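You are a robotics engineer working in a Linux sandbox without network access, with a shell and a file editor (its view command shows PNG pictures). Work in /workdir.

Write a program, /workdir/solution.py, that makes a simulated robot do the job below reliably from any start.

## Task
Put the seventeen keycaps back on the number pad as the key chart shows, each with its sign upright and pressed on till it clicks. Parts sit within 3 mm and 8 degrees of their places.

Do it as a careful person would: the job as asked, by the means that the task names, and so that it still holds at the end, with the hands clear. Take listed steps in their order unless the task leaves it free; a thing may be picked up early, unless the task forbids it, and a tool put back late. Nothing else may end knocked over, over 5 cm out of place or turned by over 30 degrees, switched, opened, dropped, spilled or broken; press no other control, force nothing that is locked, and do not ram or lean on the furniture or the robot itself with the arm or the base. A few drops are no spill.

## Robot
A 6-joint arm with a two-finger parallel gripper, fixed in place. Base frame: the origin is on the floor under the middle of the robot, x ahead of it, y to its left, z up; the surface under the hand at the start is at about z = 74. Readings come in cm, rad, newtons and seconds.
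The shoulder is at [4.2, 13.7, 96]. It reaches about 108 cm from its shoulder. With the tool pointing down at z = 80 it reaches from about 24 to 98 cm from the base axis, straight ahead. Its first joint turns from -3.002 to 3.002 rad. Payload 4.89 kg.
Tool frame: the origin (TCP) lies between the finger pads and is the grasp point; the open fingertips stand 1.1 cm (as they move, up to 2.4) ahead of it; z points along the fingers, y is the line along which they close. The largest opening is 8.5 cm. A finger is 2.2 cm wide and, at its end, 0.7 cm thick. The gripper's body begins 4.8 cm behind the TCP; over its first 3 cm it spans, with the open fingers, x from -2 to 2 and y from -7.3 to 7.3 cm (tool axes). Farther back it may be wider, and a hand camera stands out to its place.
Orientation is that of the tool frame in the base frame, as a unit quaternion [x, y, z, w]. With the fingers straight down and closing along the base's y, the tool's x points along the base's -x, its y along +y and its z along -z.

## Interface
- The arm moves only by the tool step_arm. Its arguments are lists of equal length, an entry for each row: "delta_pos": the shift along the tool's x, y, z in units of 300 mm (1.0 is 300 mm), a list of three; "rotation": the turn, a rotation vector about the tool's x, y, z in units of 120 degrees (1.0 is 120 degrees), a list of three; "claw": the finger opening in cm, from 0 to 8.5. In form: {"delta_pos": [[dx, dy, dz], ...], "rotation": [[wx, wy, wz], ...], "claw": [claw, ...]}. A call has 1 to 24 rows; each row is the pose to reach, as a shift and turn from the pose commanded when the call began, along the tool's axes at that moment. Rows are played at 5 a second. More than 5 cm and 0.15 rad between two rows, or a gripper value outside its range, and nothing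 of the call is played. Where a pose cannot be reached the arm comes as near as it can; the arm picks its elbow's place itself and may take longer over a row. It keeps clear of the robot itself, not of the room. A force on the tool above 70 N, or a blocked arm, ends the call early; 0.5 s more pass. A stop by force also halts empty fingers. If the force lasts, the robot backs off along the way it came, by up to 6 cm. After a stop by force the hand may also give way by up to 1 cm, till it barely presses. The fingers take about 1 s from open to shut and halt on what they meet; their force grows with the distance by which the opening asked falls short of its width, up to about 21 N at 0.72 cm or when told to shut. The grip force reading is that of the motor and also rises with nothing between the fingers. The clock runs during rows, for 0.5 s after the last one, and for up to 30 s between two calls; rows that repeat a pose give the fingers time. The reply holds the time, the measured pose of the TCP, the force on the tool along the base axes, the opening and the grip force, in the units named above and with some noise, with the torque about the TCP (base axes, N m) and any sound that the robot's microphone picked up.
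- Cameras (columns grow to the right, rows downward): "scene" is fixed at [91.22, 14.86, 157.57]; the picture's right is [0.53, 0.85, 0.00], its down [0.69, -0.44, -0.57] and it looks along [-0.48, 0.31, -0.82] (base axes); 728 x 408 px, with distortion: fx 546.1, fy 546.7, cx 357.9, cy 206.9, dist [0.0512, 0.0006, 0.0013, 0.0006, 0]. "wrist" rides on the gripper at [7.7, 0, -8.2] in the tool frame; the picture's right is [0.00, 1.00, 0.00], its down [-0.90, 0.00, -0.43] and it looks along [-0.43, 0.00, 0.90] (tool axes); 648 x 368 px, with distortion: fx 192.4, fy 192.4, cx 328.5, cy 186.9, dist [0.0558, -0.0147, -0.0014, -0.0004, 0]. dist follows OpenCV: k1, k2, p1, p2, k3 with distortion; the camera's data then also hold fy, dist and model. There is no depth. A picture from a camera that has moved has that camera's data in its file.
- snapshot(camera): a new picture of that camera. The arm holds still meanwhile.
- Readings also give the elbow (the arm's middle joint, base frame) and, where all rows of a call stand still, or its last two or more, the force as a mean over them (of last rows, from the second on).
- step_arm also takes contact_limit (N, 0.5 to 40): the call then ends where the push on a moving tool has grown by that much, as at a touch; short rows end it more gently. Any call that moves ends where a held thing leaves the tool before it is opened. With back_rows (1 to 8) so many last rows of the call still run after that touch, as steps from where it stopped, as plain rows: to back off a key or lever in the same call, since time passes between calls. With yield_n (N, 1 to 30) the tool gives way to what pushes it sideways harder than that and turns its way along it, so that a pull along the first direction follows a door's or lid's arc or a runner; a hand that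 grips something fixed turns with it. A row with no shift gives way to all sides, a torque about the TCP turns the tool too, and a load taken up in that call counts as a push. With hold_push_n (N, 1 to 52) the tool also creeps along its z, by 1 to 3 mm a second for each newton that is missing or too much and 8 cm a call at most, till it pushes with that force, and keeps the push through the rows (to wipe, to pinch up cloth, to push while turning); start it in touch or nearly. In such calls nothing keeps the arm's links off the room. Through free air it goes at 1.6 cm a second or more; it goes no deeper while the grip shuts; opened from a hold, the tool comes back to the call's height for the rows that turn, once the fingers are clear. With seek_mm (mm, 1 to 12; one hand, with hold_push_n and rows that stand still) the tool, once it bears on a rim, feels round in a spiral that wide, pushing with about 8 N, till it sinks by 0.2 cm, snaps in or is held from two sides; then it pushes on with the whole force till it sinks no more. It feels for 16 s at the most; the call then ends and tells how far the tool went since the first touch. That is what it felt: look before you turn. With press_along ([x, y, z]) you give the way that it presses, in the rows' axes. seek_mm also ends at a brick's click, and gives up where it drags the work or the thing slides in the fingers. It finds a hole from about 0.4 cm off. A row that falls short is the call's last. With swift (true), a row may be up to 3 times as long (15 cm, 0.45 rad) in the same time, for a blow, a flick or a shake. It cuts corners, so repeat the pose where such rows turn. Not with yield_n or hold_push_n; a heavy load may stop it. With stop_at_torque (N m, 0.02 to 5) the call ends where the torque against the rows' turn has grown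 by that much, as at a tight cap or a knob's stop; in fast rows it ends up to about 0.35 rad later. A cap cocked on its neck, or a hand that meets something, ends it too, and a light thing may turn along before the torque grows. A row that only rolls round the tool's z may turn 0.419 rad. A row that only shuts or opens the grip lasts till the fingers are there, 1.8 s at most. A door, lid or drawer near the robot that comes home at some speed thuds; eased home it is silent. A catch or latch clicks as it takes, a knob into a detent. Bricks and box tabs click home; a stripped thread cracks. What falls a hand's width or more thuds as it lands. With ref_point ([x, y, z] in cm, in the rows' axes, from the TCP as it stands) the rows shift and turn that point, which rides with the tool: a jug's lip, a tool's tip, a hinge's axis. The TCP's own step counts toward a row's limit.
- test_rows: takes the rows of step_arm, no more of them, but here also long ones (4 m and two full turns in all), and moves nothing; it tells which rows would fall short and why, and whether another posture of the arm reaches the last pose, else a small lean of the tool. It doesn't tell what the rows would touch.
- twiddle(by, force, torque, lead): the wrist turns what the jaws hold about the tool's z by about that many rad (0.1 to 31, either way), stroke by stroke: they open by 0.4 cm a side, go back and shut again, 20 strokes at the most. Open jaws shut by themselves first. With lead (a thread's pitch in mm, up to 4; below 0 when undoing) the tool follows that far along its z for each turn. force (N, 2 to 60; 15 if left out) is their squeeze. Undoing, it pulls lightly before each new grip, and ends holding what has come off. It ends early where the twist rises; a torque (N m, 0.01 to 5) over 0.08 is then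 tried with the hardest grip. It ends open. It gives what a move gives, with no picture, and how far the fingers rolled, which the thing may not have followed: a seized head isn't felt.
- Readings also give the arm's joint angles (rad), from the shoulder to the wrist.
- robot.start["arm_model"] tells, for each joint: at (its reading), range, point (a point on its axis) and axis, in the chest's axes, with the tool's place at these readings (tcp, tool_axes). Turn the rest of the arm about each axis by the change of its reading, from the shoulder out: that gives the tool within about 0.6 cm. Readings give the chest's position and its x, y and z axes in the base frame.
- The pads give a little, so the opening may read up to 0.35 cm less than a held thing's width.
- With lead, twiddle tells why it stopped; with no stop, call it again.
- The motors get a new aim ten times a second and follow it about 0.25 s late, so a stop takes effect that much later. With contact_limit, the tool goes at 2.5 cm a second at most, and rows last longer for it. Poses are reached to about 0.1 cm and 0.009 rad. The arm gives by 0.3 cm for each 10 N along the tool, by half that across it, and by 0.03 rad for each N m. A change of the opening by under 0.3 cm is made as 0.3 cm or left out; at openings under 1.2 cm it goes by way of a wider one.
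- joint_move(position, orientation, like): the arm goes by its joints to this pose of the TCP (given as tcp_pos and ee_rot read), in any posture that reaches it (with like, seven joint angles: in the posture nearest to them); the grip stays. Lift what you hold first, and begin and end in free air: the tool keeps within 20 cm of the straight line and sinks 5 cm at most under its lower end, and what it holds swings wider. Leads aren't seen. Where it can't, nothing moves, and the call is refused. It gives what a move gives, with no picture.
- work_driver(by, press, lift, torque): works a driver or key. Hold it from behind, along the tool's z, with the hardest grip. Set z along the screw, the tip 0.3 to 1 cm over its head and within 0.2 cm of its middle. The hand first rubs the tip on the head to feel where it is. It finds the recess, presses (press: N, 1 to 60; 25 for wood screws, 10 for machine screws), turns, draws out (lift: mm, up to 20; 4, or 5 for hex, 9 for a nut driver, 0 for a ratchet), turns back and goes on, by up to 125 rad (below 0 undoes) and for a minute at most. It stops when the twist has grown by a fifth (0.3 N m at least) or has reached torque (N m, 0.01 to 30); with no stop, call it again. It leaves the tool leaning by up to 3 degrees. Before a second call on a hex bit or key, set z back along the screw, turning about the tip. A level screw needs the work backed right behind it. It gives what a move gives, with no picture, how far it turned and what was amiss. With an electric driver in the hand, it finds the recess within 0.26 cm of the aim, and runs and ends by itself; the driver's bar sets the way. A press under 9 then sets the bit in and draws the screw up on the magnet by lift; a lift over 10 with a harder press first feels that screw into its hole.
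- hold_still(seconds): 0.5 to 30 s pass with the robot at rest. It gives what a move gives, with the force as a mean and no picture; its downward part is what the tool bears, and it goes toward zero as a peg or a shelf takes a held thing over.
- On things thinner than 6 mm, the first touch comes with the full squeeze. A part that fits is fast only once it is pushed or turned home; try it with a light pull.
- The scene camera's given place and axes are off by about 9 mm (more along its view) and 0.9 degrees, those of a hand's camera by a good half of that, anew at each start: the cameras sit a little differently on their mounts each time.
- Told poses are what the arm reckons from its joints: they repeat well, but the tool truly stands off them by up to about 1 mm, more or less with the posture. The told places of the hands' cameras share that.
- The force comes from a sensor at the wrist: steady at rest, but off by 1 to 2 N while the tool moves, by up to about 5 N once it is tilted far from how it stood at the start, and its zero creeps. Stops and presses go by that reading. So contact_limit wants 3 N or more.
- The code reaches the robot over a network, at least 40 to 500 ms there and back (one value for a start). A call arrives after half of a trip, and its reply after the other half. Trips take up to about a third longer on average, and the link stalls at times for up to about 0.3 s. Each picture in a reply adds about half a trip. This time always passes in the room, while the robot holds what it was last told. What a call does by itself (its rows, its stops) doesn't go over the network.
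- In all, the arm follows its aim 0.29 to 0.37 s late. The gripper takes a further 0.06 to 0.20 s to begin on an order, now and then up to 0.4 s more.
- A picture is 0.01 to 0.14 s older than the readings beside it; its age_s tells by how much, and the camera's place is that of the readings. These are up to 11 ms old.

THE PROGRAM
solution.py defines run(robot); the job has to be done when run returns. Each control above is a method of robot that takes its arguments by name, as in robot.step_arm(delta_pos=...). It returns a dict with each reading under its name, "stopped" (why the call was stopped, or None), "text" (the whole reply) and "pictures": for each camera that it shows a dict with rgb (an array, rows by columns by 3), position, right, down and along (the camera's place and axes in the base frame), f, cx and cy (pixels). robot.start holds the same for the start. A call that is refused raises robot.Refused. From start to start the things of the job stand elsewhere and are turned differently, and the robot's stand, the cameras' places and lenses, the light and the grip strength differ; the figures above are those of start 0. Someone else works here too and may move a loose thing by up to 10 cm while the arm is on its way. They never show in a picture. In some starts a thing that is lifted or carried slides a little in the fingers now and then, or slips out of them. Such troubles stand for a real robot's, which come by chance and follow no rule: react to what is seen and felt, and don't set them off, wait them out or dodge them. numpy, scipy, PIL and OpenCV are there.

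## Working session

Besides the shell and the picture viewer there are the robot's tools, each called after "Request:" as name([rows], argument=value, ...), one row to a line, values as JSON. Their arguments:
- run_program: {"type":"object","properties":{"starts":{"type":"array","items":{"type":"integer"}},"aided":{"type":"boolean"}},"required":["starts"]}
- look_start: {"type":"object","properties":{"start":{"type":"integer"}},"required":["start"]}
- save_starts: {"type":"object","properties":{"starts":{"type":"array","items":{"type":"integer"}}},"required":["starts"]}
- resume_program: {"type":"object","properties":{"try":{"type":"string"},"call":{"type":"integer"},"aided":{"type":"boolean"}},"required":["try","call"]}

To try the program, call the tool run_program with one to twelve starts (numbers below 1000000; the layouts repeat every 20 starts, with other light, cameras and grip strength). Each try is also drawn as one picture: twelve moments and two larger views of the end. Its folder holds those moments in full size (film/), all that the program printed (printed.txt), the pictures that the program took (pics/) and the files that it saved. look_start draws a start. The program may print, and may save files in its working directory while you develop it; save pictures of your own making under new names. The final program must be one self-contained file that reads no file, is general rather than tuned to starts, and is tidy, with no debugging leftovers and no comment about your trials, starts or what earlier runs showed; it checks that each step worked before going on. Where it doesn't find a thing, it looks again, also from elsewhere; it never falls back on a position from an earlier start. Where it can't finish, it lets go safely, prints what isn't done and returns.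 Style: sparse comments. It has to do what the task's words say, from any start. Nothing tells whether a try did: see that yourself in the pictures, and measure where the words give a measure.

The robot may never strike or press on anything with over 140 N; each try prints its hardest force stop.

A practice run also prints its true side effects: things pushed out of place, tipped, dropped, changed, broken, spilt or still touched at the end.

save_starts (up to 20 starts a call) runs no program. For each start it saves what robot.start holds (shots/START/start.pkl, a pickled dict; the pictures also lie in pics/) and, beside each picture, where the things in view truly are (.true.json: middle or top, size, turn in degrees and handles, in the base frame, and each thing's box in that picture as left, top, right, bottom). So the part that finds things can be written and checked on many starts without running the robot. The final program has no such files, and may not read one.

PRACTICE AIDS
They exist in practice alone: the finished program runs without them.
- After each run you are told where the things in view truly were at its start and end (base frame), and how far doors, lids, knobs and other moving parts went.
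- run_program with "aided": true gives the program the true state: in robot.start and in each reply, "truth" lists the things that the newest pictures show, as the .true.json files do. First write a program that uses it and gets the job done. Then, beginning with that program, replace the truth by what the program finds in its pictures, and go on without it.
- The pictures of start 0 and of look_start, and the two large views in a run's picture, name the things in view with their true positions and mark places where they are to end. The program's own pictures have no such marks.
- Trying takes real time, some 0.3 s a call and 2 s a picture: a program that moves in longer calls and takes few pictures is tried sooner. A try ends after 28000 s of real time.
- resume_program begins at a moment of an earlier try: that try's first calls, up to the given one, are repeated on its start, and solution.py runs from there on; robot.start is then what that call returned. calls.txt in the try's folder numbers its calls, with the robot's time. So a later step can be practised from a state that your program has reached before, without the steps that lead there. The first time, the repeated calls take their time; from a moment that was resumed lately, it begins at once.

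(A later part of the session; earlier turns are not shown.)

```bash
cd /workdir && cat src/i_job.py
```

```text
class Stuck(Exception):
    """The job cannot go on."""


class Job:
    def __init__(self, robot):
        self.robot, self.arm = robot, Arm(robot)
        self.mount = self.pad = self.chart = self.holding = None
        self.seated, self.leads, self.tries = set(), {}, [0] * len(KEYS)
        self.failed_grasps, self.unread, self.duds = [], [], []
        self.sweep = self.rounds = 0

    @property
    def missing(self):
        return [key for key in range(len(KEYS)) if key not in self.seated]

    @property
    def unfound(self):
        return [key for key in self.missing if key not in self.leads]

    @property
    def far(self):
        """The heading of the pad's far side."""
        return self.pad.yaw + math.pi / 2

    # Looking and moving

    def look(self):
        arm = self.arm
        view = View(self.robot.snapshot(camera="wrist")["pictures"]["wrist"], arm.p, self.mount)
        view.hide_gripper(arm.p, arm.R, arm.width)
        if self.holding:
            view.hide(self.holding.held(arm.p, arm.R).outline())
        return view

    def chart_gap(self, p, R):
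        return self.chart.gap(gripper_points(p, R, 3.0)) if self.chart else 9.0

    def allows(self, p, R):
        return self.chart_gap(p, R) > 1.0 and self.arm.solve(p, R) is not None

    def raised(self, p, R, height=FREE_AIR, along=UP, least=0.0):
        """A position moved along a line till the hand and what it holds are this high over the board."""
        points = self.holding.outline(p, R) if self.holding else gripper_points(p, R, 3.0)
        return p + along * max(least, (self.pad.p[2] + height - points[:, 2].min()) / along[2])

    def travel(self, p, R, claw=None):
        """Goes from one pose in free air to another, round the chart where it is in the way."""
        arm = self.arm
        least = min(0.8, self.chart_gap(arm.p, arm.R) - 0.2, self.chart_gap(p, R) - 0.2)
        for detour in (0, 2, 4, 7, 11):
            away = detour * (UP - heading(self.far))
            stops = [(arm.p, arm.R)] + [(arm.p + away, arm.R), (p + away, R)] * bool(detour) + [(p, R)]
            if all(self.chart_gap(*pose) > least for leg in zip(stops, stops[1:]) for pose in arm.path(*leg)):
                break
        return all(arm.move(*stop, claw=claw) for stop in stops[1:]) and np.linalg.norm(arm.p - p) < 0.5

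    def look_from(self, target, offset, yaw=None, back=0.0):
        """A view of a place from about this offset, with the hand as near this yaw as can be; else None."""
        yaw = tilt_and_yaw(self.arm.R)[1] if yaw is None else yaw
        inward = unit(at_height(self.pad.p - 10 * heading(self.far) - target, 0))
        options = itertools.product((0, 4, 8, 13), (0, 0.3, 0.6), np.arange(-5, 7) * math.pi / 6)
        for shift, lean, change in sorted(options, key=lambda o: 0.8 * o[0] + 4 * o[1] + abs(o[2])):
            R = hand(yaw + change, lean)
            p = self.raised(target + offset + shift * inward - back * heading(yaw + change) - R @ CAMERA, R, LOOK_HEIGHT)
            x, y, z = (target - p) @ R - CAMERA
            if -0.42 * z < x < 0.1 * z and abs(y) < 1.15 * z and self.allows(p, R) and self.travel(p, R):
                return self.look()
        return None

    def look_at_pad(self, pad, distance, yaw=None):
        return self.look_from(pad.p + STEM_SEEN * UP, distance * UP, yaw, 0.19 * distance)

    def withdraw(self, height=FREE_AIR):
        """Backs out along the fingers into free air."""
        arm = self.arm
        p = self.raised(arm.p, arm.R, height, -arm.R[:, 2], 0.5)
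        for _ in range(3):
            arm.move(p, pace=1.5)
            if arm.p[2] > p[2] - 0.2:
                return

    # Getting to know the place

    def find_pad(self):
        arm = self.arm
        views = [View(picture) for picture in self.robot.start["pictures"].values()]
        high = max(arm.p[2], TABLE_Z + 30)
        home = at_height(arm.p, high)
        for glance in range(7):
            guesses, tried = sorted((guess for view in views for guess in pad_guesses(view)), key=lambda guess: -guess[0]), []
            while guesses and len(tried) < 3:
                place = guesses.pop(0)[1]
                R = hand(arm.bearing(place) + 0.4 * glance)
                p = at_height(place - 4 * R[:, 0], TABLE_Z + 15)
                if any(flat_distance(place, other) < 3 for other in tried) or arm.solve(p, R) is None:
                    continue
                tried.append(place)
                arm.move(at_height(arm.p, high), claw=0.0)
                arm.move(at_height(p, high), R)
                arm.move(p, R, contact_limit=TOUCH)
                view = self.look()
                match = match_stems(stems_in(view, TABLE_Z + BOARD_THICKNESS + STEM_SEEN)[0], range(len(KEYS)), 0.15)
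                if match:
                    self.pad = Pad(match[0] - STEM_SEEN * UP, match[1])
                    return
                guesses = pad_guesses(view)[:1] + guesses
            arm.move(at_height(arm.p, high))
            arm.move(home, hand(arm.bearing(home) + (-1) ** glance * 0.8 * ((glance + 1) // 2), 0.3))
            views = [self.look(), View(self.robot.snapshot(camera="scene")["pictures"]["scene"])]
        raise Stuck("the number pad was not found")

    def calibrate_camera(self):
        """Finds the camera's mount from the stems, and the board's height by touch."""
        sightings = []
        for change, ahead, aside, height in ((0, 3, -7, 8.5), (0, 3, 7, 8.5), (0, -2, 0, 7.5),
                                             (-1.4, 3, 0, 7.5), (1.4, 3, 0, 7.5), (2.8, 2, 0, 7.5)):
            yaw = self.far + change
            p = self.pad.p + ahead * heading(yaw) + aside * self.pad.R[:, 0] + height * UP
            R = next((hand(yaw + extra) for extra in (0, 0.4) if self.allows(p, hand(yaw + extra))), None)
            if R is None or not self.travel(p, R, 8.5):
                continue
            view = self.look()
            points, pixels = stems_in(view, self.pad.p[2] + STEM_SEEN)
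            match = match_stems(points, range(len(KEYS)), 0.15)
            if match:
                sightings.append((view, match[2], pixels[match[3]]))
        for touched in (False, True) if len(sightings) >= 5 else ():
            self.mount, middle, yaw, error = calibrate(sightings, self.pad.p + STEM_SEEN * UP, self.pad.yaw)
            if error > 0.35:
                break
            self.pad = Pad(middle - STEM_SEEN * UP, yaw)
            if touched:
                return True
            self.pad = Pad(at_height(middle, self.touch_board()), yaw)
        self.mount = None
        return False

    def spots_on_board(self):
        self.arm.claw = self.arm.claw if self.holding else 0.0
        view = self.look_from(self.pad.p - 3 * heading(self.far), 21 * UP, self.far)
        return free_spots(view, self.pad) if view else []

    def touch_board(self):
        arm, R = self.arm, hand(self.far)
        for spot in self.spots_on_board()[:3]:
            p = spot + tip_reach(0) * UP
            if self.allows(p, R) and self.travel(self.raised(p, R), R):
                arm.move(p + 1.6 * UP, R, contact_limit=TOUCH)
                felt = not arm.move(p - 1.5 * UP, R, pace=0.2, contact_limit=TOUCH)
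                arm.move(arm.p - 0.2 * UP)
                z = arm.p[2] - tip_reach(0)
                self.withdraw()
                if felt and abs(z - spot[2]) < 1.0:
                    return z
        return self.pad.p[2]

    def locate_chart(self):
        pad, views = self.pad, []
        for lean in (0.95, 0.6):
            R = hand(self.far, lean)
            places = [pad.p + pad.R @ [aside, 0, 24 * lean] for aside in (4, -4)]
            if all(self.allows(p, R) for p in places):
                self.travel(pad.p + 14 * UP, hand(self.far), 0.0)
                views = [self.look() for p in places if self.travel(p, R)]
                break
        assumed = Block(pad.p + pad.R @ [0, 16.5, 0], pad.R @ turn([1.05, 0, 0]), [24, 28, 0.5])
        self.chart = len(views) == 2 and find_chart(views, pad) or assumed

    def follow_pad(self):
        """Finds the pad anew round its last place; True if it has moved."""
        for change, distance in ((0, 19), (1.5, 19), (-1.5, 19), (3, 24)):
            view = self.look_at_pad(self.pad, distance, self.far + change)
            pad = view and self.pad.sought(view, self.seated)
            view = pad and self.look_at_pad(pad, 13)
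            pad = view and pad.sought(view, self.seated)
            if pad:
                moved, self.pad = not pad.is_at(self.pad, range(len(KEYS))), pad
                return moved
        raise Stuck("the number pad was lost from sight")

    def pad_stays(self, view, keys=range(len(KEYS))):
        pad, agreeing, others = self.pad.sighted(view, self.seated)
        if len(others) > 0.2 * len(agreeing) + 1:
            pad = self.pad.sought(view, self.seated)
        return pad is not None and pad.is_at(self.pad, keys)

    # Finding the caps

    def note(self, readings):
        """Keeps the likeliest reading of a loose cap as the lead to its key."""
        for cap in readings:
            rivals = [lead for lead in self.leads.values() if lead.key == cap.key or flat_distance(lead.p, cap.p) < 1.5]
            if cap.score < max(0.65, readings[0].score - 0.05):
                return
            if cap.key not in self.seated and all(cap.score > lead.score for lead in rivals):
                for lead in rivals:
                    del self.leads[lead.key]
                self.leads[cap.key] = cap
                return

    def scan(self, view):
        """Notes the upright caps in a view, and whatever else might be a cap."""
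        z, read = self.pad.p[2] + CAP_HEIGHT - 0.15, []

        def on_chart(p):
            return self.chart.gap(p + np.outer(np.linspace(0, 0.8, 20), view.p - p)) < 0.3

        for p in lumps(view, z):
            if self.pad.covers(p, 0.5) or on_chart(p) or any(flat_distance(p, cap.p) < 2.2 for cap in read):
                continue
            readings = read_cap(p, [view], 1.9, z_slack=0.05)
            read += [cap for cap in readings[:1] if cap.score > 0.88]
            for cap in readings:
                cap.score -= 0.004 * flat_distance(cap.p, view.p)
            self.note(readings)
        rest = view.without(self.leads.values())
        rest.hide(self.pad.p + box((-4.3, 4.3), (-5.4, 6.6), (0, CLICKED_TOP - 0.6)) @ self.pad.R.T)
        self.unread += [blob for blob in blobs(rest, z + 0.2) if not on_chart(blob[1])]

    def scan_pad(self):
        view = self.look_at_pad(self.pad, 15)
        if view and not self.pad_stays(view):
            self.follow_pad()
            view = self.look()
        if view:
            self.unread += self.pad.strays(view.without(self.leads.values()), self.seated)

    def read_unread(self, near, count, wanted):
        """Has a closer look at the likeliest things that showed no sign from above, till the wanted keys are found."""
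        things, self.unread, visited = self.unread, [], []
        for _, p in sorted(things, key=lambda thing: 0.008 * flat_distance(thing[1], near) - thing[0]):
            wanted = [key for key in wanted if key in self.unfound]
            known = visited + self.duds + [lead.middle for lead in self.leads.values()]
            if wanted and len(visited) < count and all(flat_distance(p, other) > 1.3 for other in known):
                visited.append(p)
                cap = self.circle(p, wanted + self.unfound)
                if cap:
                    self.leads[cap.key] = cap
                elif not self.pad.covers(p, 1):
                    self.duds.append(p)

    def search_near(self, place, key):
        """Looks round the place where a cap was lost."""
        self.arm.claw, self.unread = 0.0, []
        for change in (0, 2.6):
            view = self.look_from(at_height(place, self.pad.p[2] + 1), 18 * UP, tilt_and_yaw(self.arm.R)[1] + change)
            if view:
                self.scan(view)
            if key in self.leads:
                return
        if self.pad.covers(place, 6):
            self.scan_pad()
        self.read_unread(place, 3, [key])

    def survey(self):
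        """Looks over the table round the pad, farther out and from other sides in later sweeps."""
        self.arm.claw, self.unread, sweep = 0.0, [], self.sweep
        self.duds = self.duds if sweep % 3 else []
        if sweep:
            self.scan_pad()
        columns, rows = ((-24, 0, 24), (-20, -7, 6)) if sweep % 2 == 0 else ((-38, -13, 13, 38), (-30, -14, 0, 13))
        for i, y in enumerate(rows):
            for x in columns[::-1 if i % 2 else 1]:
                view = self.look_from(self.pad.p + self.pad.R @ [x, y, 1], 19 * UP, self.far + 1.3 * (sweep // 2))
                if view:
                    self.scan(view)
                if sweep and not self.unfound:
                    return
        if sweep:
            self.read_unread(self.pad.p, 5, self.unfound)

    def accepted(self, readings, views, least, margin):
        """The loose cap that readings from several sides leave no doubt about, or None."""
        loose = [cap for cap in readings if cap.key not in self.seated]
        if not loose or loose[0].sights < 2 or loose[0].score < max(least, readings[0].score - 0.04):
            return None
        if len(loose) > 1 and loose[0].score < loose[1].score + margin:
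            return None
        cap = fit_cap(loose[0], views)
        if not -1.0 < cap.outline()[:, 2].min() - self.pad.p[2] < 3.9:
            return None
        levels = self.pad.p[2] + CAP_HEIGHT + np.array([0, -BOARD_THICKNESS, CLICKED_TOP])
        level = levels[abs(levels - cap.p[2]).argmin()]
        if cap.tilt > 0.18 or abs(level - cap.p[2]) > 0.2:
            return cap
        flat = fit_cap(Cap(cap.key, at_height(cap.p, level), spin(cap.yaw)), views, 0.04, 0.001)
        return Cap(cap.key, flat.p, spin(flat.yaw), cap.score)

    def circle(self, place, keys):
        """Goes round a place to find a cap that lies any way up; if no sign shows, it is taken for one of the keys."""
        self.arm.claw, self.rounds = 0.0, self.rounds + 1
        first = self.far + 0.3 + 0.45 * (self.rounds % 3)
        views = [self.look_from(place, 14 * UP + 11 * heading(first + 1.55 * side)) for side in range(4)]
        views = [view for view in views if view]
        blocks = self.pad.blocks(self.seated) + [lead.block() for lead in self.leads.values()]

        def room(points):
            return np.min([block.gaps(points) for block in blocks] + [points[:, 2] - self.pad.p[2] + BOARD_THICKNESS], 0)

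        shapes = {HALF[key].max(): key for key in reversed(keys)}.values() if len(views) > 2 else []
        body = max((cap for key in shapes for cap in fit_body(key, place, views, room)), key=lambda cap: cap.score, default=None)
        if body is None or body.score < 0.49 - 0.025 * self.sweep:
            return self.accepted(read_cap(place, views, 2.4, 1.0), views, 0.75, 0.04)
        named = body.tilt < 0.6 and self.accepted(read_cap(body.p, views, 0.4), views, 0.7, 0.04)
        return named or Cap(body.key, body.p, body.R)

    def examine(self, lead):
        """Reads an upright cap from close by, if it can be last from above its grasp; None if there is none."""
        level = Cap(lead.key, lead.p, spin(lead.yaw))
        grasp = self.choose_grasp(level)
        yaw = tilt_and_yaw(grasp.tool(level)[1])[1] if grasp else self.arm.bearing(lead.p)
        self.arm.claw = grasp.opening if grasp else 3.0
        views = [self.look_from(lead.p, 14 * UP + 4 * heading(yaw + math.pi / 2), yaw)]
        if grasp and grasp.fits_pad and lead.tilt < 0.25 and self.travel(*self.hover(level, grasp)):
            views.append(self.look())
        for change in (-1.6, 3.1, 0.4, None):
            views = [view for view in views if view]
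            readings = read_cap(lead.p, views, 1.3) if len(views) > 1 else []
            cap = self.accepted(readings, views, 0.64, 0.04 if change else 0.0)
            if cap or change is None or len(views) > 2 and (not readings or readings[0].score < 0.5):
                return cap
            views.append(self.look_from(lead.p, 14 * UP + 5 * heading(yaw + change)))

    # Handling the caps

    def hover(self, cap, grasp):
        p, R = grasp.tool(cap)
        return self.raised(p, R, FREE_AIR, -R[:, 2], 2.5), R

    def choose_grasp(self, cap):
        """The grasp that has room and brings the cap nearest to the pad; None if none can be reached."""
        blocks = [lead.block() for lead in self.leads.values() if lead.key != cap.key and 1 < flat_distance(lead.p, cap.p) < 9]
        blocks += self.pad.blocks(self.seated) if self.pad.covers(cap.p, 9) else []
        floor = self.pad.p[2] - BOARD_THICKNESS * (cap.outline()[:, 2].min() < self.pad.p[2] - 0.25)
        best, best_cost = None, np.inf
        for grasp in grasps_for(cap.key):
            p, R = grasp.tool(cap)
            direct = grasp.fits_pad and cap.tilt < 1e-3
            cost = 0.3 * (grasp.width > 2) + 1.5 * (1 + R[2, 2]) + 0.5 * abs(grasp.shift) + 1.2 * (1 - grasp.play)
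            cost += 0 if direct else 3 + 4 * (0.75 - grasp.bite) + 0.3 * abs(grasp.lean)
            cost += 4 * sum(flat_distance(place, cap.p) < 0.6 and np.trace(other.T @ R) > 2.85 for place, other in self.failed_grasps)
            if R[2, 2] > -0.5 or cost >= best_cost:
                continue
            points, above = gripper_points(p, R, grasp.opening), self.hover(cap, grasp)
            room = min([block.gap(points) for block in blocks] + [points[:, 2].min() - floor])
            chart_room = min(self.chart.gap(points), self.chart_gap(*above))
            cost += 25 * max(0.1 - room, 0) + max(0.5 - room, 0) + 0.5 * max(3 - chart_room, 0) + 3 * grasp.landing()[1]
            if cost >= best_cost or chart_room < 0.4 or room < -0.4:
                continue
            here = self.arm.solve(p, R)
            if here is None or self.arm.solve(*above) is None:
                continue
            cost += 0.03 * abs(here[5] - self.arm.q[5])
            if direct:
                p, R = grasp.tool(self.pad.cap(cap.key))
                there = self.arm.solve(p, R)
                cost += 3 if there is None else 0.1 * abs(there[5] - here[5]) + 0.07 * (5 + R[:, 0] @ (p - self.pad.p))
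            if cost < best_cost:
                best, best_cost = grasp, cost
        return best

    def holds(self):
        return self.holding is not None and -0.5 < self.arm.width - self.holding.width < 0.35

    def pick(self, cap, grasp):
        arm, (p, R) = self.arm, grasp.tool(cap)
        if self.travel(*self.hover(cap, grasp), grasp.opening) and arm.move(p, R, pace=0.5, contact_limit=TOUCH):
            arm.settle(p, R)
            arm.grip(0.0)
            self.holding = grasp
            if self.holds():
                return True
            self.holding = None
            arm.grip(grasp.opening)
        self.failed_grasps.append((cap.p, R))
        self.withdraw()
        return False

    def carry_height(self, p, R, least):
        """The lowest height of the tool at which the held cap passes over everything."""
        points = self.holding.outline(p, R)
        ground = np.where(self.pad.covers(points, 0.9), self.pad.p[2] + CLICKED_TOP, self.pad.p[2] + least)
        for lead in self.leads.values():
            near = np.linalg.norm((points - lead.middle)[:, :2], axis=1) < np.linalg.norm(HALF[lead.key]) + 0.9
            ground[near] = np.maximum(ground[near], lead.outline()[:, 2].max())
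        return p[2] + (ground + 0.45 - points[:, 2]).max()

    def carry(self, p, R):
        """Takes the held cap to above a pose, and keeps it low so that a slip does no harm."""
        arm = self.arm
        gap = min(0.8, self.chart_gap(arm.p, arm.R) - 0.2)
        for least in (0.0, FREE_AIR):
            for detour in (0, 3, 6, 10):
                stops = [(arm.p, arm.R), (arm.p - detour * heading(self.far), arm.R), (p, R)]
                poses = [pose for leg in zip(stops, stops[1:]) for pose in arm.path(*leg, 0.8)]
                rows = np.arange(len(poses))
                heights = (np.array([self.carry_height(*pose, least) for pose in poses]) - abs(rows[:, None] - rows)).max(1)
                poses = [(at_height(pose[0], z), pose[1]) for pose, z in zip(poses, heights)]
                if all(self.chart_gap(*pose) > gap for pose in poses):
                    break
            lifted = arm.move(at_height(arm.p, heights[0]), pace=0.5, contact_limit=15)
            if lifted and self.holds() and arm.follow(poses, contact_limit=6 if self.holding.fits_pad else 10):
                return self.holds()
            if not self.holds():
                break
        return False

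    def let_go(self):
        self.arm.grip(self.arm.width + 0.75)
        self.holding = None
        self.withdraw()

    def set_down(self, spots):
        """Lays the held cap on a free part of the board, as near upright as the grasp allows."""
        arm, grasp = self.arm, self.holding
        spots = sorted(spots, key=lambda spot: flat_distance(spot, arm.p) + 1.3 * flat_distance(spot, self.pad.p))
        hands = [hand(tilt_and_yaw(arm.R)[1] + change, grasp.landing()[0]) for change in (0, 0.8, -0.8, 1.6, -1.6, 2.4, -2.4, 3.1)]
        # A cap that lands on its side is to face away from the chart, where the hand has room to right it.
        hands.sort(key=lambda R: round(1.5 * grasp.held(0 * UP, R).R[:, 2] @ heading(self.far)))
        for R, spot in itertools.product(hands, spots[:3]):
            p = spot - at_height(grasp.held(0 * UP, R).middle, grasp.outline(0 * UP, R)[:, 2].min())
            if self.holds() and self.allows(p, R) and self.carry(p, R):
                arm.move(p - 0.2 * UP, R, pace=0.15, contact_limit=TOUCH)
                if self.holds():
                    self.leads[grasp.key] = grasp.held(arm.p, arm.R)
                    self.let_go()
                    return

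    def place(self):
        """Lowers the held cap's socket over its stem and lets it drop on; False if that fails."""
        arm, grasp = self.arm, self.holding
        moved = True
        for _ in range(4):
            p, R = grasp.tool(self.pad.cap(grasp.key, RELEASE_TOP))
            if not self.allows(p, R) or not self.carry(p, R):
                return False
            if not moved or self.pad_stays(self.look(), [grasp.key]):
                break
            moved = self.follow_pad()
        for offset in (0, 0.17, -0.17, 0.32, -0.32):
            aim = p + offset * R[:, 0]
            arm.move(aim + 1.05 * UP, R, contact_limit=TOUCH)
            arm.settle(aim + 1.05 * UP, R)
            arm.move(aim, R, pace=0.15, contact_limit=TOUCH)
            if not self.holds():
                break
            if arm.p[2] < p[2] + 0.42:
                self.let_go()
                return True
        return False

    def rests_on_stem(self, cap):
        meant = self.pad.cap(cap.key, RESTING_TOP)
        return (cap.score > 0.55 and flat_distance(cap.p, meant.p) < 0.22 and abs(cap.p[2] - meant.p[2]) < 0.3
                and cap.tilt < 0.2 and abs(wrap(cap.yaw - meant.yaw)) < 0.11)

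    def press(self, key):
        """Presses a resting cap with the shut fingers till it clicks."""
        arm, p = self.arm, self.pad.spot(key, RESTING_TOP + tip_reach(0))
        hands = [hand(self.pad.yaw + side * math.pi / 2) for side in range(4) if HALF[key][side % 2] == HALF[key].max()]
        R = max(hands, key=lambda R: R[:, 0] @ arm.R[:, 0] + 3 * self.allows(p, R))
        if not self.travel(self.raised(p, R), R, 0.0):
            return False
        arm.settle(self.raised(p, R), R)
        arm.heard = ""
        arm.move(p - 0.3 * UP, R, pace=0.15, contact_limit=TOUCH)
        for deeper in (0.5, 0.25, 0.25):
            if not arm.clicked and arm.p[2] < p[2] + 0.3:
                arm.move(at_height(p, arm.p[2] - deeper), R, pace=0.2)
        home = arm.clicked or arm.p[2] < p[2] - 0.7 * (RESTING_TOP - CLICKED_TOP)
        self.withdraw()
        return home

    def put_on(self, key):
        """One try at a key: each step is checked, and a cap that has gone astray is looked for."""
        lead = self.leads.pop(key)
        self.tries[key] += 1
        cap = lead.tilt < 0.6 and self.examine(lead) or self.circle(lead.middle, [key] + self.unfound)
        if cap is None:
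            return self.search_near(lead.p, key)
        key, self.leads[cap.key] = cap.key, cap
        if not self.rests_on_stem(cap):
            grasp = self.choose_grasp(cap)
            direct = grasp and grasp.fits_pad and cap.tilt < 1e-3
            spots = self.spots_on_board() if grasp and not direct else []
            if grasp is None or not self.pick(cap, grasp):
                return
            del self.leads[key]
            if not (direct and self.place()):
                if self.holds():
                    self.set_down(spots or self.spots_on_board())
                if self.holds():
                    raise Stuck("there is no free place to set a keycap down")
                if self.holding:
                    place, self.holding = self.holding.held(self.arm.p, self.arm.R).p, None
                    self.withdraw(LOOK_HEIGHT)
                    self.search_near(place, key)
                return
            self.leads[key] = self.pad.cap(key, RESTING_TOP)
            if not self.rests_on_stem(fit_cap(self.leads[key], [self.look()], 0.01, 0.15)):
                return
        if self.press(key):
            self.seated.add(key)
            del self.leads[key]

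    def review(self):
        """Looks over the pad; a key that is not seen in its place counts as missing again."""
        doubtful, self.arm.claw = set(self.seated), 0.0
        for change in (0, 1.6, -1.6):
            view = doubtful and self.look_at_pad(self.pad, 13, self.far + change)
            if view and not self.pad_stays(view):
                self.follow_pad()
                view = self.look()
            if view:
                doubtful = {key for key in doubtful if not self.rests_on_stem(fit_cap(self.pad.cap(key), [view], 0.01, 0.05))}
        self.seated -= doubtful

    def work(self):
        for _ in range(3):
            self.find_pad()
            if self.calibrate_camera():
                break
        else:
            raise Stuck("the hand's camera could not be calibrated on the pad")
        self.locate_chart()
        for self.sweep in range(6):
            self.survey()
            while due := [lead for lead in self.leads.values() if self.tries[lead.key] < 7 + 2 * self.sweep]:
                self.put_on(min(due, key=lambda lead: (self.tries[lead.key] // 5, flat_distance(lead.p, self.pad.p))).key)
            self.review()
            if not self.missing:
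                return

    def finish(self):
        arm = self.arm
        if self.holds():
            arm.move(at_height(arm.p, self.pad.p[2]), pace=0.5, contact_limit=TOUCH)
            self.let_go()
        arm.move(at_height(arm.p, max(arm.p[2], TABLE_Z + 18)))
        arm.grip(8.5)


def run(robot):
    job = Job(robot)
    try:
        job.work()
    except (Stuck, robot.Refused) as trouble:
        print("Stopped:", trouble)
    job.finish()
    if job.missing:
        print("Not on the pad:", ", ".join(KEYS[key] for key in job.missing))
    else:
        print("All seventeen keycaps are on the pad and pressed home.")
```

```bash
cd /workdir && cat src/a_head.py src/b_arm.py src/c_view.py
```

```text
"""Puts the seventeen keycaps back on the number pad. Lengths are in cm, angles in rad."""
import base64
import copy
import itertools
import math

import cv2
import numpy as np
from scipy.optimize import least_squares, minimize
from scipy.spatial.transform import Rotation

UP = np.array([0.0, 0.0, 1.0])
TABLE_Z = 74.0


def turn(rotvec):
    return cv2.Rodrigues(np.asarray(rotvec, float))[0]


def rotvec_of(R):
    return Rotation.from_matrix(R).as_rotvec()


def spin(angle):
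    return turn(UP * angle)


def heading(angle):
    return np.array([math.cos(angle), math.sin(angle), 0.0])


def wrap(angle):
    return (angle + math.pi) % (2 * math.pi) - math.pi


def unit(v):
    return v / max(np.linalg.norm(v), 1e-9)


def at_height(p, z):
    return np.array([p[0], p[1], z])


def flat_distance(a, b):
    return math.hypot(a[0] - b[0], a[1] - b[1])


def tilt_of(axis):
    """The rotation vector that takes the vertical to this axis."""
    across = np.cross(UP, axis)
    return unit(across) * math.atan2(np.linalg.norm(across), axis[2])


def hand(yaw, lean=0.0):
    """Fingers down, the camera facing along yaw; a positive lean points the fingers ahead."""
    return spin(yaw) @ turn([0, -lean, 0]) @ np.diag([-1.0, 1.0, -1.0])


def tilt_and_yaw(R):
    tilt = tilt_of(-R[:, 2])
    x = turn(-tilt) @ R[:, 0]
    return tilt, math.atan2(-x[1], -x[0])


class Arm:
    """Moves the tool to poses in the base frame and knows what the joints allow."""

    def __init__(self, robot):
        self.robot = robot
        self.reading = robot.start
        self.claw = min(8.5, robot.start["grip_width"])
        self.heard = ""
        model = robot.start["arm_model"]
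        self.used = [i for i, axis in enumerate(model["axis"]) if any(axis)]
        chest, axes = np.array(robot.start["chest position"]), np.array(robot.start["chest axes"])
        self.q0 = np.array(model["at"])[self.used]
        self.limits = np.array(model["range"])[self.used]
        self.points = np.array(model["point"])[self.used] @ axes + chest
        self.axes = np.array(model["axis"])[self.used] @ axes
        self.p0 = np.array(model["tcp"]) @ axes + chest
        self.R0 = (np.array(model["tool_axes"]) @ axes).T

    @property
    def p(self):
        return np.array(self.reading["tcp_pos"], float)

    @property
    def R(self):
        return Rotation.from_quat(self.reading["ee_rot"]).as_matrix()

    @property
    def q(self):
        return np.array(self.reading["joint angles"])[self.used]

    @property
    def width(self):
        return self.reading["grip_width"]

    @property
    def clicked(self):
        return "snap" in self.heard or "click" in self.heard

    def bearing(self, p):
        return math.atan2(p[1] - self.points[0][1], p[0] - self.points[0][0])

    def forward(self, q):
        R, t, points, axes = np.eye(3), np.zeros(3), [], []
        for point, axis, angle in zip(self.points, self.axes, q - self.q0):
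            points.append(R @ point + t)
            axes.append(R @ axis)
            step = turn(axis * angle)
            R, t = R @ step, t + R @ (point - step @ point)
        p = R @ self.p0 + t
        return p, R @ self.R0, np.vstack([np.cross(axes, p - np.array(points)).T, 30 * np.array(axes).T])

    def solve(self, p, R):
        """The joint angles for a pose, or None where it is not comfortably in reach."""
        q = self.q0.copy()
        q[0] += wrap(self.bearing(p) - self.bearing(self.p0))
        q[5] += q[0] - self.q0[0] - tilt_and_yaw(R)[1] + tilt_and_yaw(self.R0)[1]
        for _ in range(25):
            now_p, now_R, J = self.forward(q)
            error = np.r_[p - now_p, 30 * rotvec_of(R @ now_R.T)]
            if np.linalg.norm(error) < 0.03:
                q[5] = wrap(q[5])
                margin = np.array([0.08, 0.08, 0.3, 0.08, 0.08, 0.08])
                inside = (q > self.limits[:, 0] + margin) & (q < self.limits[:, 1] - margin)
                return q if inside.all() and abs(math.sin(q[4])) > 0.3 else None
            step = J.T @ np.linalg.solve(J @ J.T + 0.5 * np.eye(6), error)
            q += step * min(1.0, 0.4 / np.abs(step).max())
        return None

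    def play(self, poses, **options):
        """Plays (position, orientation) rows; True if all of them ran."""
        p, R = self.p, self.R
        self.reading = self.robot.step_arm(
            delta_pos=[(R.T @ (to_p - p) / 30).tolist() for to_p, _ in poses],
            rotation=[(rotvec_of(R.T @ to_R) / math.radians(120)).tolist() for _, to_R in poses],
            claw=[float(self.claw)] * len(poses), **options)
        self.heard += " ".join(line for line in self.reading["text"].splitlines() if line.startswith("heard"))
        return not self.reading["stopped"]

    def path(self, start, end, pace=4.0):
        """The rows of a straight move that turns the wrist the way round that its range allows."""
        (tilt0, yaw0), (tilt1, yaw1) = tilt_and_yaw(start[1]), tilt_and_yaw(end[1])
        swing = wrap(yaw1 - yaw0)
        if abs(swing) > 0.05:
            q0 = self.q if np.array_equal(start[0], self.p) else self.solve(*start)
            q1 = self.solve(*end)
            if q0 is not None and q1 is not None:
                swing += 2 * math.pi * round((q1[0] - q0[0] - q1[5] + q0[5] - swing) / (2 * math.pi))
        angle = abs(swing) + np.linalg.norm(tilt1 - tilt0)
        count = max(1, math.ceil(np.linalg.norm(end[0] - start[0]) / pace), math.ceil(angle / 0.12))
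        return [(start[0] + s * (end[0] - start[0]), turn(tilt0 + s * (tilt1 - tilt0)) @ hand(yaw0 + s * swing))
                for s in np.arange(1, count + 1) / count]

    def follow(self, poses, **options):
        poses = poses + poses[-1:]
        size = math.ceil(len(poses) / math.ceil(len(poses) / 22))
        for i in range(0, len(poses), size):
            p, R = poses[i]
            astray = np.linalg.norm(p - self.p) > 4.9 or np.linalg.norm(rotvec_of(self.R.T @ R)) > 0.148
            if astray or not self.play(poses[i:i + size], **options):
                return False
        return True

    def move(self, p, R=None, claw=None, pace=4.0, **options):
        self.claw = self.claw if claw is None else claw
        return self.follow(self.path((self.p, self.R), (p, self.R if R is None else R), pace), **options)

    def settle(self, p, R, tolerance=0.05):
        """Trims away what a move has left of its error."""
        for _ in range(3):
            if np.linalg.norm(self.p - p) < tolerance and np.linalg.norm(rotvec_of(self.R.T @ R)) < 0.008:
                break
            if not self.move(p, R):
                return False
        return True

    def grip(self, claw):
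        self.claw = claw
        return self.play([(self.p, self.R)] * 4)


class View:
    """A picture with its camera. mount is the camera's offset from the anchor and its extra turn."""

    def __init__(self, picture, anchor=None, mount=None):
        self.rgb = np.asarray(picture["rgb"], np.float32)
        self.grey = blur(self.rgb @ np.float32([0.6, 0.4, 0.0]), 0.6)
        self.K = np.array([[picture["f"], 0, picture["cx"]], [0, picture.get("fy", picture["f"]), picture["cy"]], [0, 0, 1]])
        self.dist = np.array(picture.get("dist", np.zeros(5)), float)
        self.anchor = np.array(picture["position"] if anchor is None else anchor, float)
        u, _, vt = np.linalg.svd(np.array([picture["right"], picture["down"], picture["along"]], float).T)
        self.told_R = u @ vt
        self.clear = np.ones(self.grey.shape, np.uint8)
        self.told_mount = np.r_[self.told_R.T @ (picture["position"] - self.anchor), 0, 0, 0]
        self.remount(self.told_mount if mount is None else mount)

    def remount(self, mount):
        self.p = self.anchor + self.told_R @ mount[:3]
        self.R = self.told_R @ turn(mount[3:])

    def project(self, points):
        c = (np.asarray(points, float) - self.p) @ self.R
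        depth = np.maximum(c[..., 2], 1e-3)
        x, y = c[..., 0] / depth, c[..., 1] / depth
        k1, k2, p1, p2, k3 = self.dist[:5]
        r2 = np.minimum(x * x + y * y, 3.6)
        radial = 1 + r2 * (k1 + r2 * (k2 + r2 * k3))
        x, y = (x * radial + 2 * p1 * x * y + p2 * (r2 + 2 * x * x),
                y * radial + 2 * p2 * x * y + p1 * (r2 + 2 * y * y))
        return np.stack([self.K[0, 0] * x + self.K[0, 2], self.K[1, 1] * y + self.K[1, 2]], -1)

    def rays(self, pixels):
        xy = cv2.undistortPoints(np.asarray(pixels, float).reshape(-1, 1, 2), self.K, self.dist).reshape(-1, 2)
        return np.c_[xy, np.ones(len(xy))] @ self.R.T

    def on_level(self, pixels, z):
        rays = self.rays(pixels)
        return self.p + rays * ((z - self.p[2]) / np.minimum(rays[:, 2], -1e-3))[:, None]

    def sample(self, image, points):
        """The image's values where a grid of points appears."""
        uv = np.clip(self.project(points), -9, 9999).astype(np.float32)
        return cv2.remap(image, uv[..., 0], uv[..., 1], cv2.INTER_LINEAR)

    def sees(self, points):
        u, v = np.moveaxis(np.rint(np.clip(self.project(points), -9, 9999)).astype(int), -1, 0)
        rows, columns = self.clear.shape
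        inside = (u > 1) & (u < columns - 2) & (v > 1) & (v < rows - 2)
        return inside & (self.clear[np.clip(v, 0, rows - 1), np.clip(u, 0, columns - 1)] > 0)

    def hide(self, corners):
        """Marks the outline of a convex body as not to be looked at."""
        pixels = np.rint(np.clip(self.project(corners), -3000, 3000)).astype(np.int32)
        cv2.fillConvexPoly(self.clear, cv2.convexHull(pixels), 0)

    def without(self, caps):
        view = copy.copy(self)
        view.clear = self.clear.copy()
        for cap in caps:
            view.hide(cap.middle + 1.1 * (cap.outline() - cap.middle))
        return view

    def hide_gripper(self, p, R, width):
        tip = tip_reach(width)
        for side in (-1, 1):
            inner = side * (width / 2 + 0.02)
            pad = box((-1.15, 1.15), (inner, inner + side * 0.85), (tip + 0.05, tip - 3.8))
            link = box((-1.45, 1.45), (inner + side * 0.3, inner + side * 3.0), (tip - 3.4, -6.0))
            knuckle = box((-2.1, 2.1), (side * 0.6, side * 7.6), (-4.6, -6.0))
            self.hide(p + np.vstack([pad, box((-1.0, 1.0), (inner + side * 1.8,), (tip - 2.0,))]) @ R.T)
            self.hide(p + np.vstack([link, knuckle]) @ R.T)
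        self.hide(p + box((-2.0, 3.2), (-4, 4), (-4.6, -6.0)) @ R.T)


def tip_reach(width):
    """How far the fingertips stand ahead of the TCP at an opening."""
    return float(np.interp(width, [0, 1.6, 3, 4.5, 6, 7.5, 8.5], [2.4, 2.4, 2.32, 2.17, 1.9, 1.5, 1.1]))


def box(x, y, z):
    return np.array([[i, j, k] for i in x for j in y for k in z], float)


def level_grid(middle, reach, step, z):
    steps = np.arange(-reach, reach + step / 2, step)
    x, y = np.meshgrid(middle[0] + steps, middle[1] + steps)
    return np.stack([x, y, np.full(x.shape, z)], -1)


def blur(image, sigma):
    return cv2.GaussianBlur(image, (0, 0), sigma)


def peaks(score, radius, least):
    """Rows and columns of the local maxima, the highest first."""
    top = cv2.dilate(score, cv2.getStructuringElement(cv2.MORPH_ELLIPSE, (2 * radius + 1,) * 2))
    rows, columns = np.nonzero((score >= top) & (score > least))
    order = np.argsort(-score[rows, columns])
    return list(zip(rows[order], columns[order]))



class Block:
    """A box that the hand keeps off."""

    def __init__(self, p, R, half):
        self.p, self.R, self.half = p, R, np.array(half, float)

    def gaps(self, points):
        outside = abs((points - self.p) @ self.R) - self.half
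        return np.linalg.norm(np.maximum(outside, 0), axis=1) + np.minimum(outside.max(1), 0)

    def gap(self, points):
        return float(self.gaps(points).min())


def gripper_points(p, R, width):
    """Points on the outside of the fingers, the gripper's body, the camera and the wrist."""
    tip, inner, across = tip_reach(width), width / 2, np.linspace(-1.1, 1.1, 9)
    parts = [box(across, (inner, inner + 0.35, inner + 0.7), (tip,))]
    parts += [box(across, (inner, inner + 0.7 + 0.25 * back), (tip - back,)) for back in (0.5, 1, 1.5, 2, 3)]
    parts += [box((-1.5, 0, 1.5), (inner + 2.4,), (tip - 4,)), box((-2, 0, 2), (inner + 3.8,), (-3.2,)),
              box((-2, 2), (3, 7.3), (-4.8, -7.8)), box((5, 10), (0, 4), (-7, -11)),
              box((-5.5, 0, 5.5), (0, 5.5), (-11, -16, -22, -28))]
    half = np.vstack(parts)
    return p + np.vstack([half, half * [1, -1, 1]]) @ R.T
```

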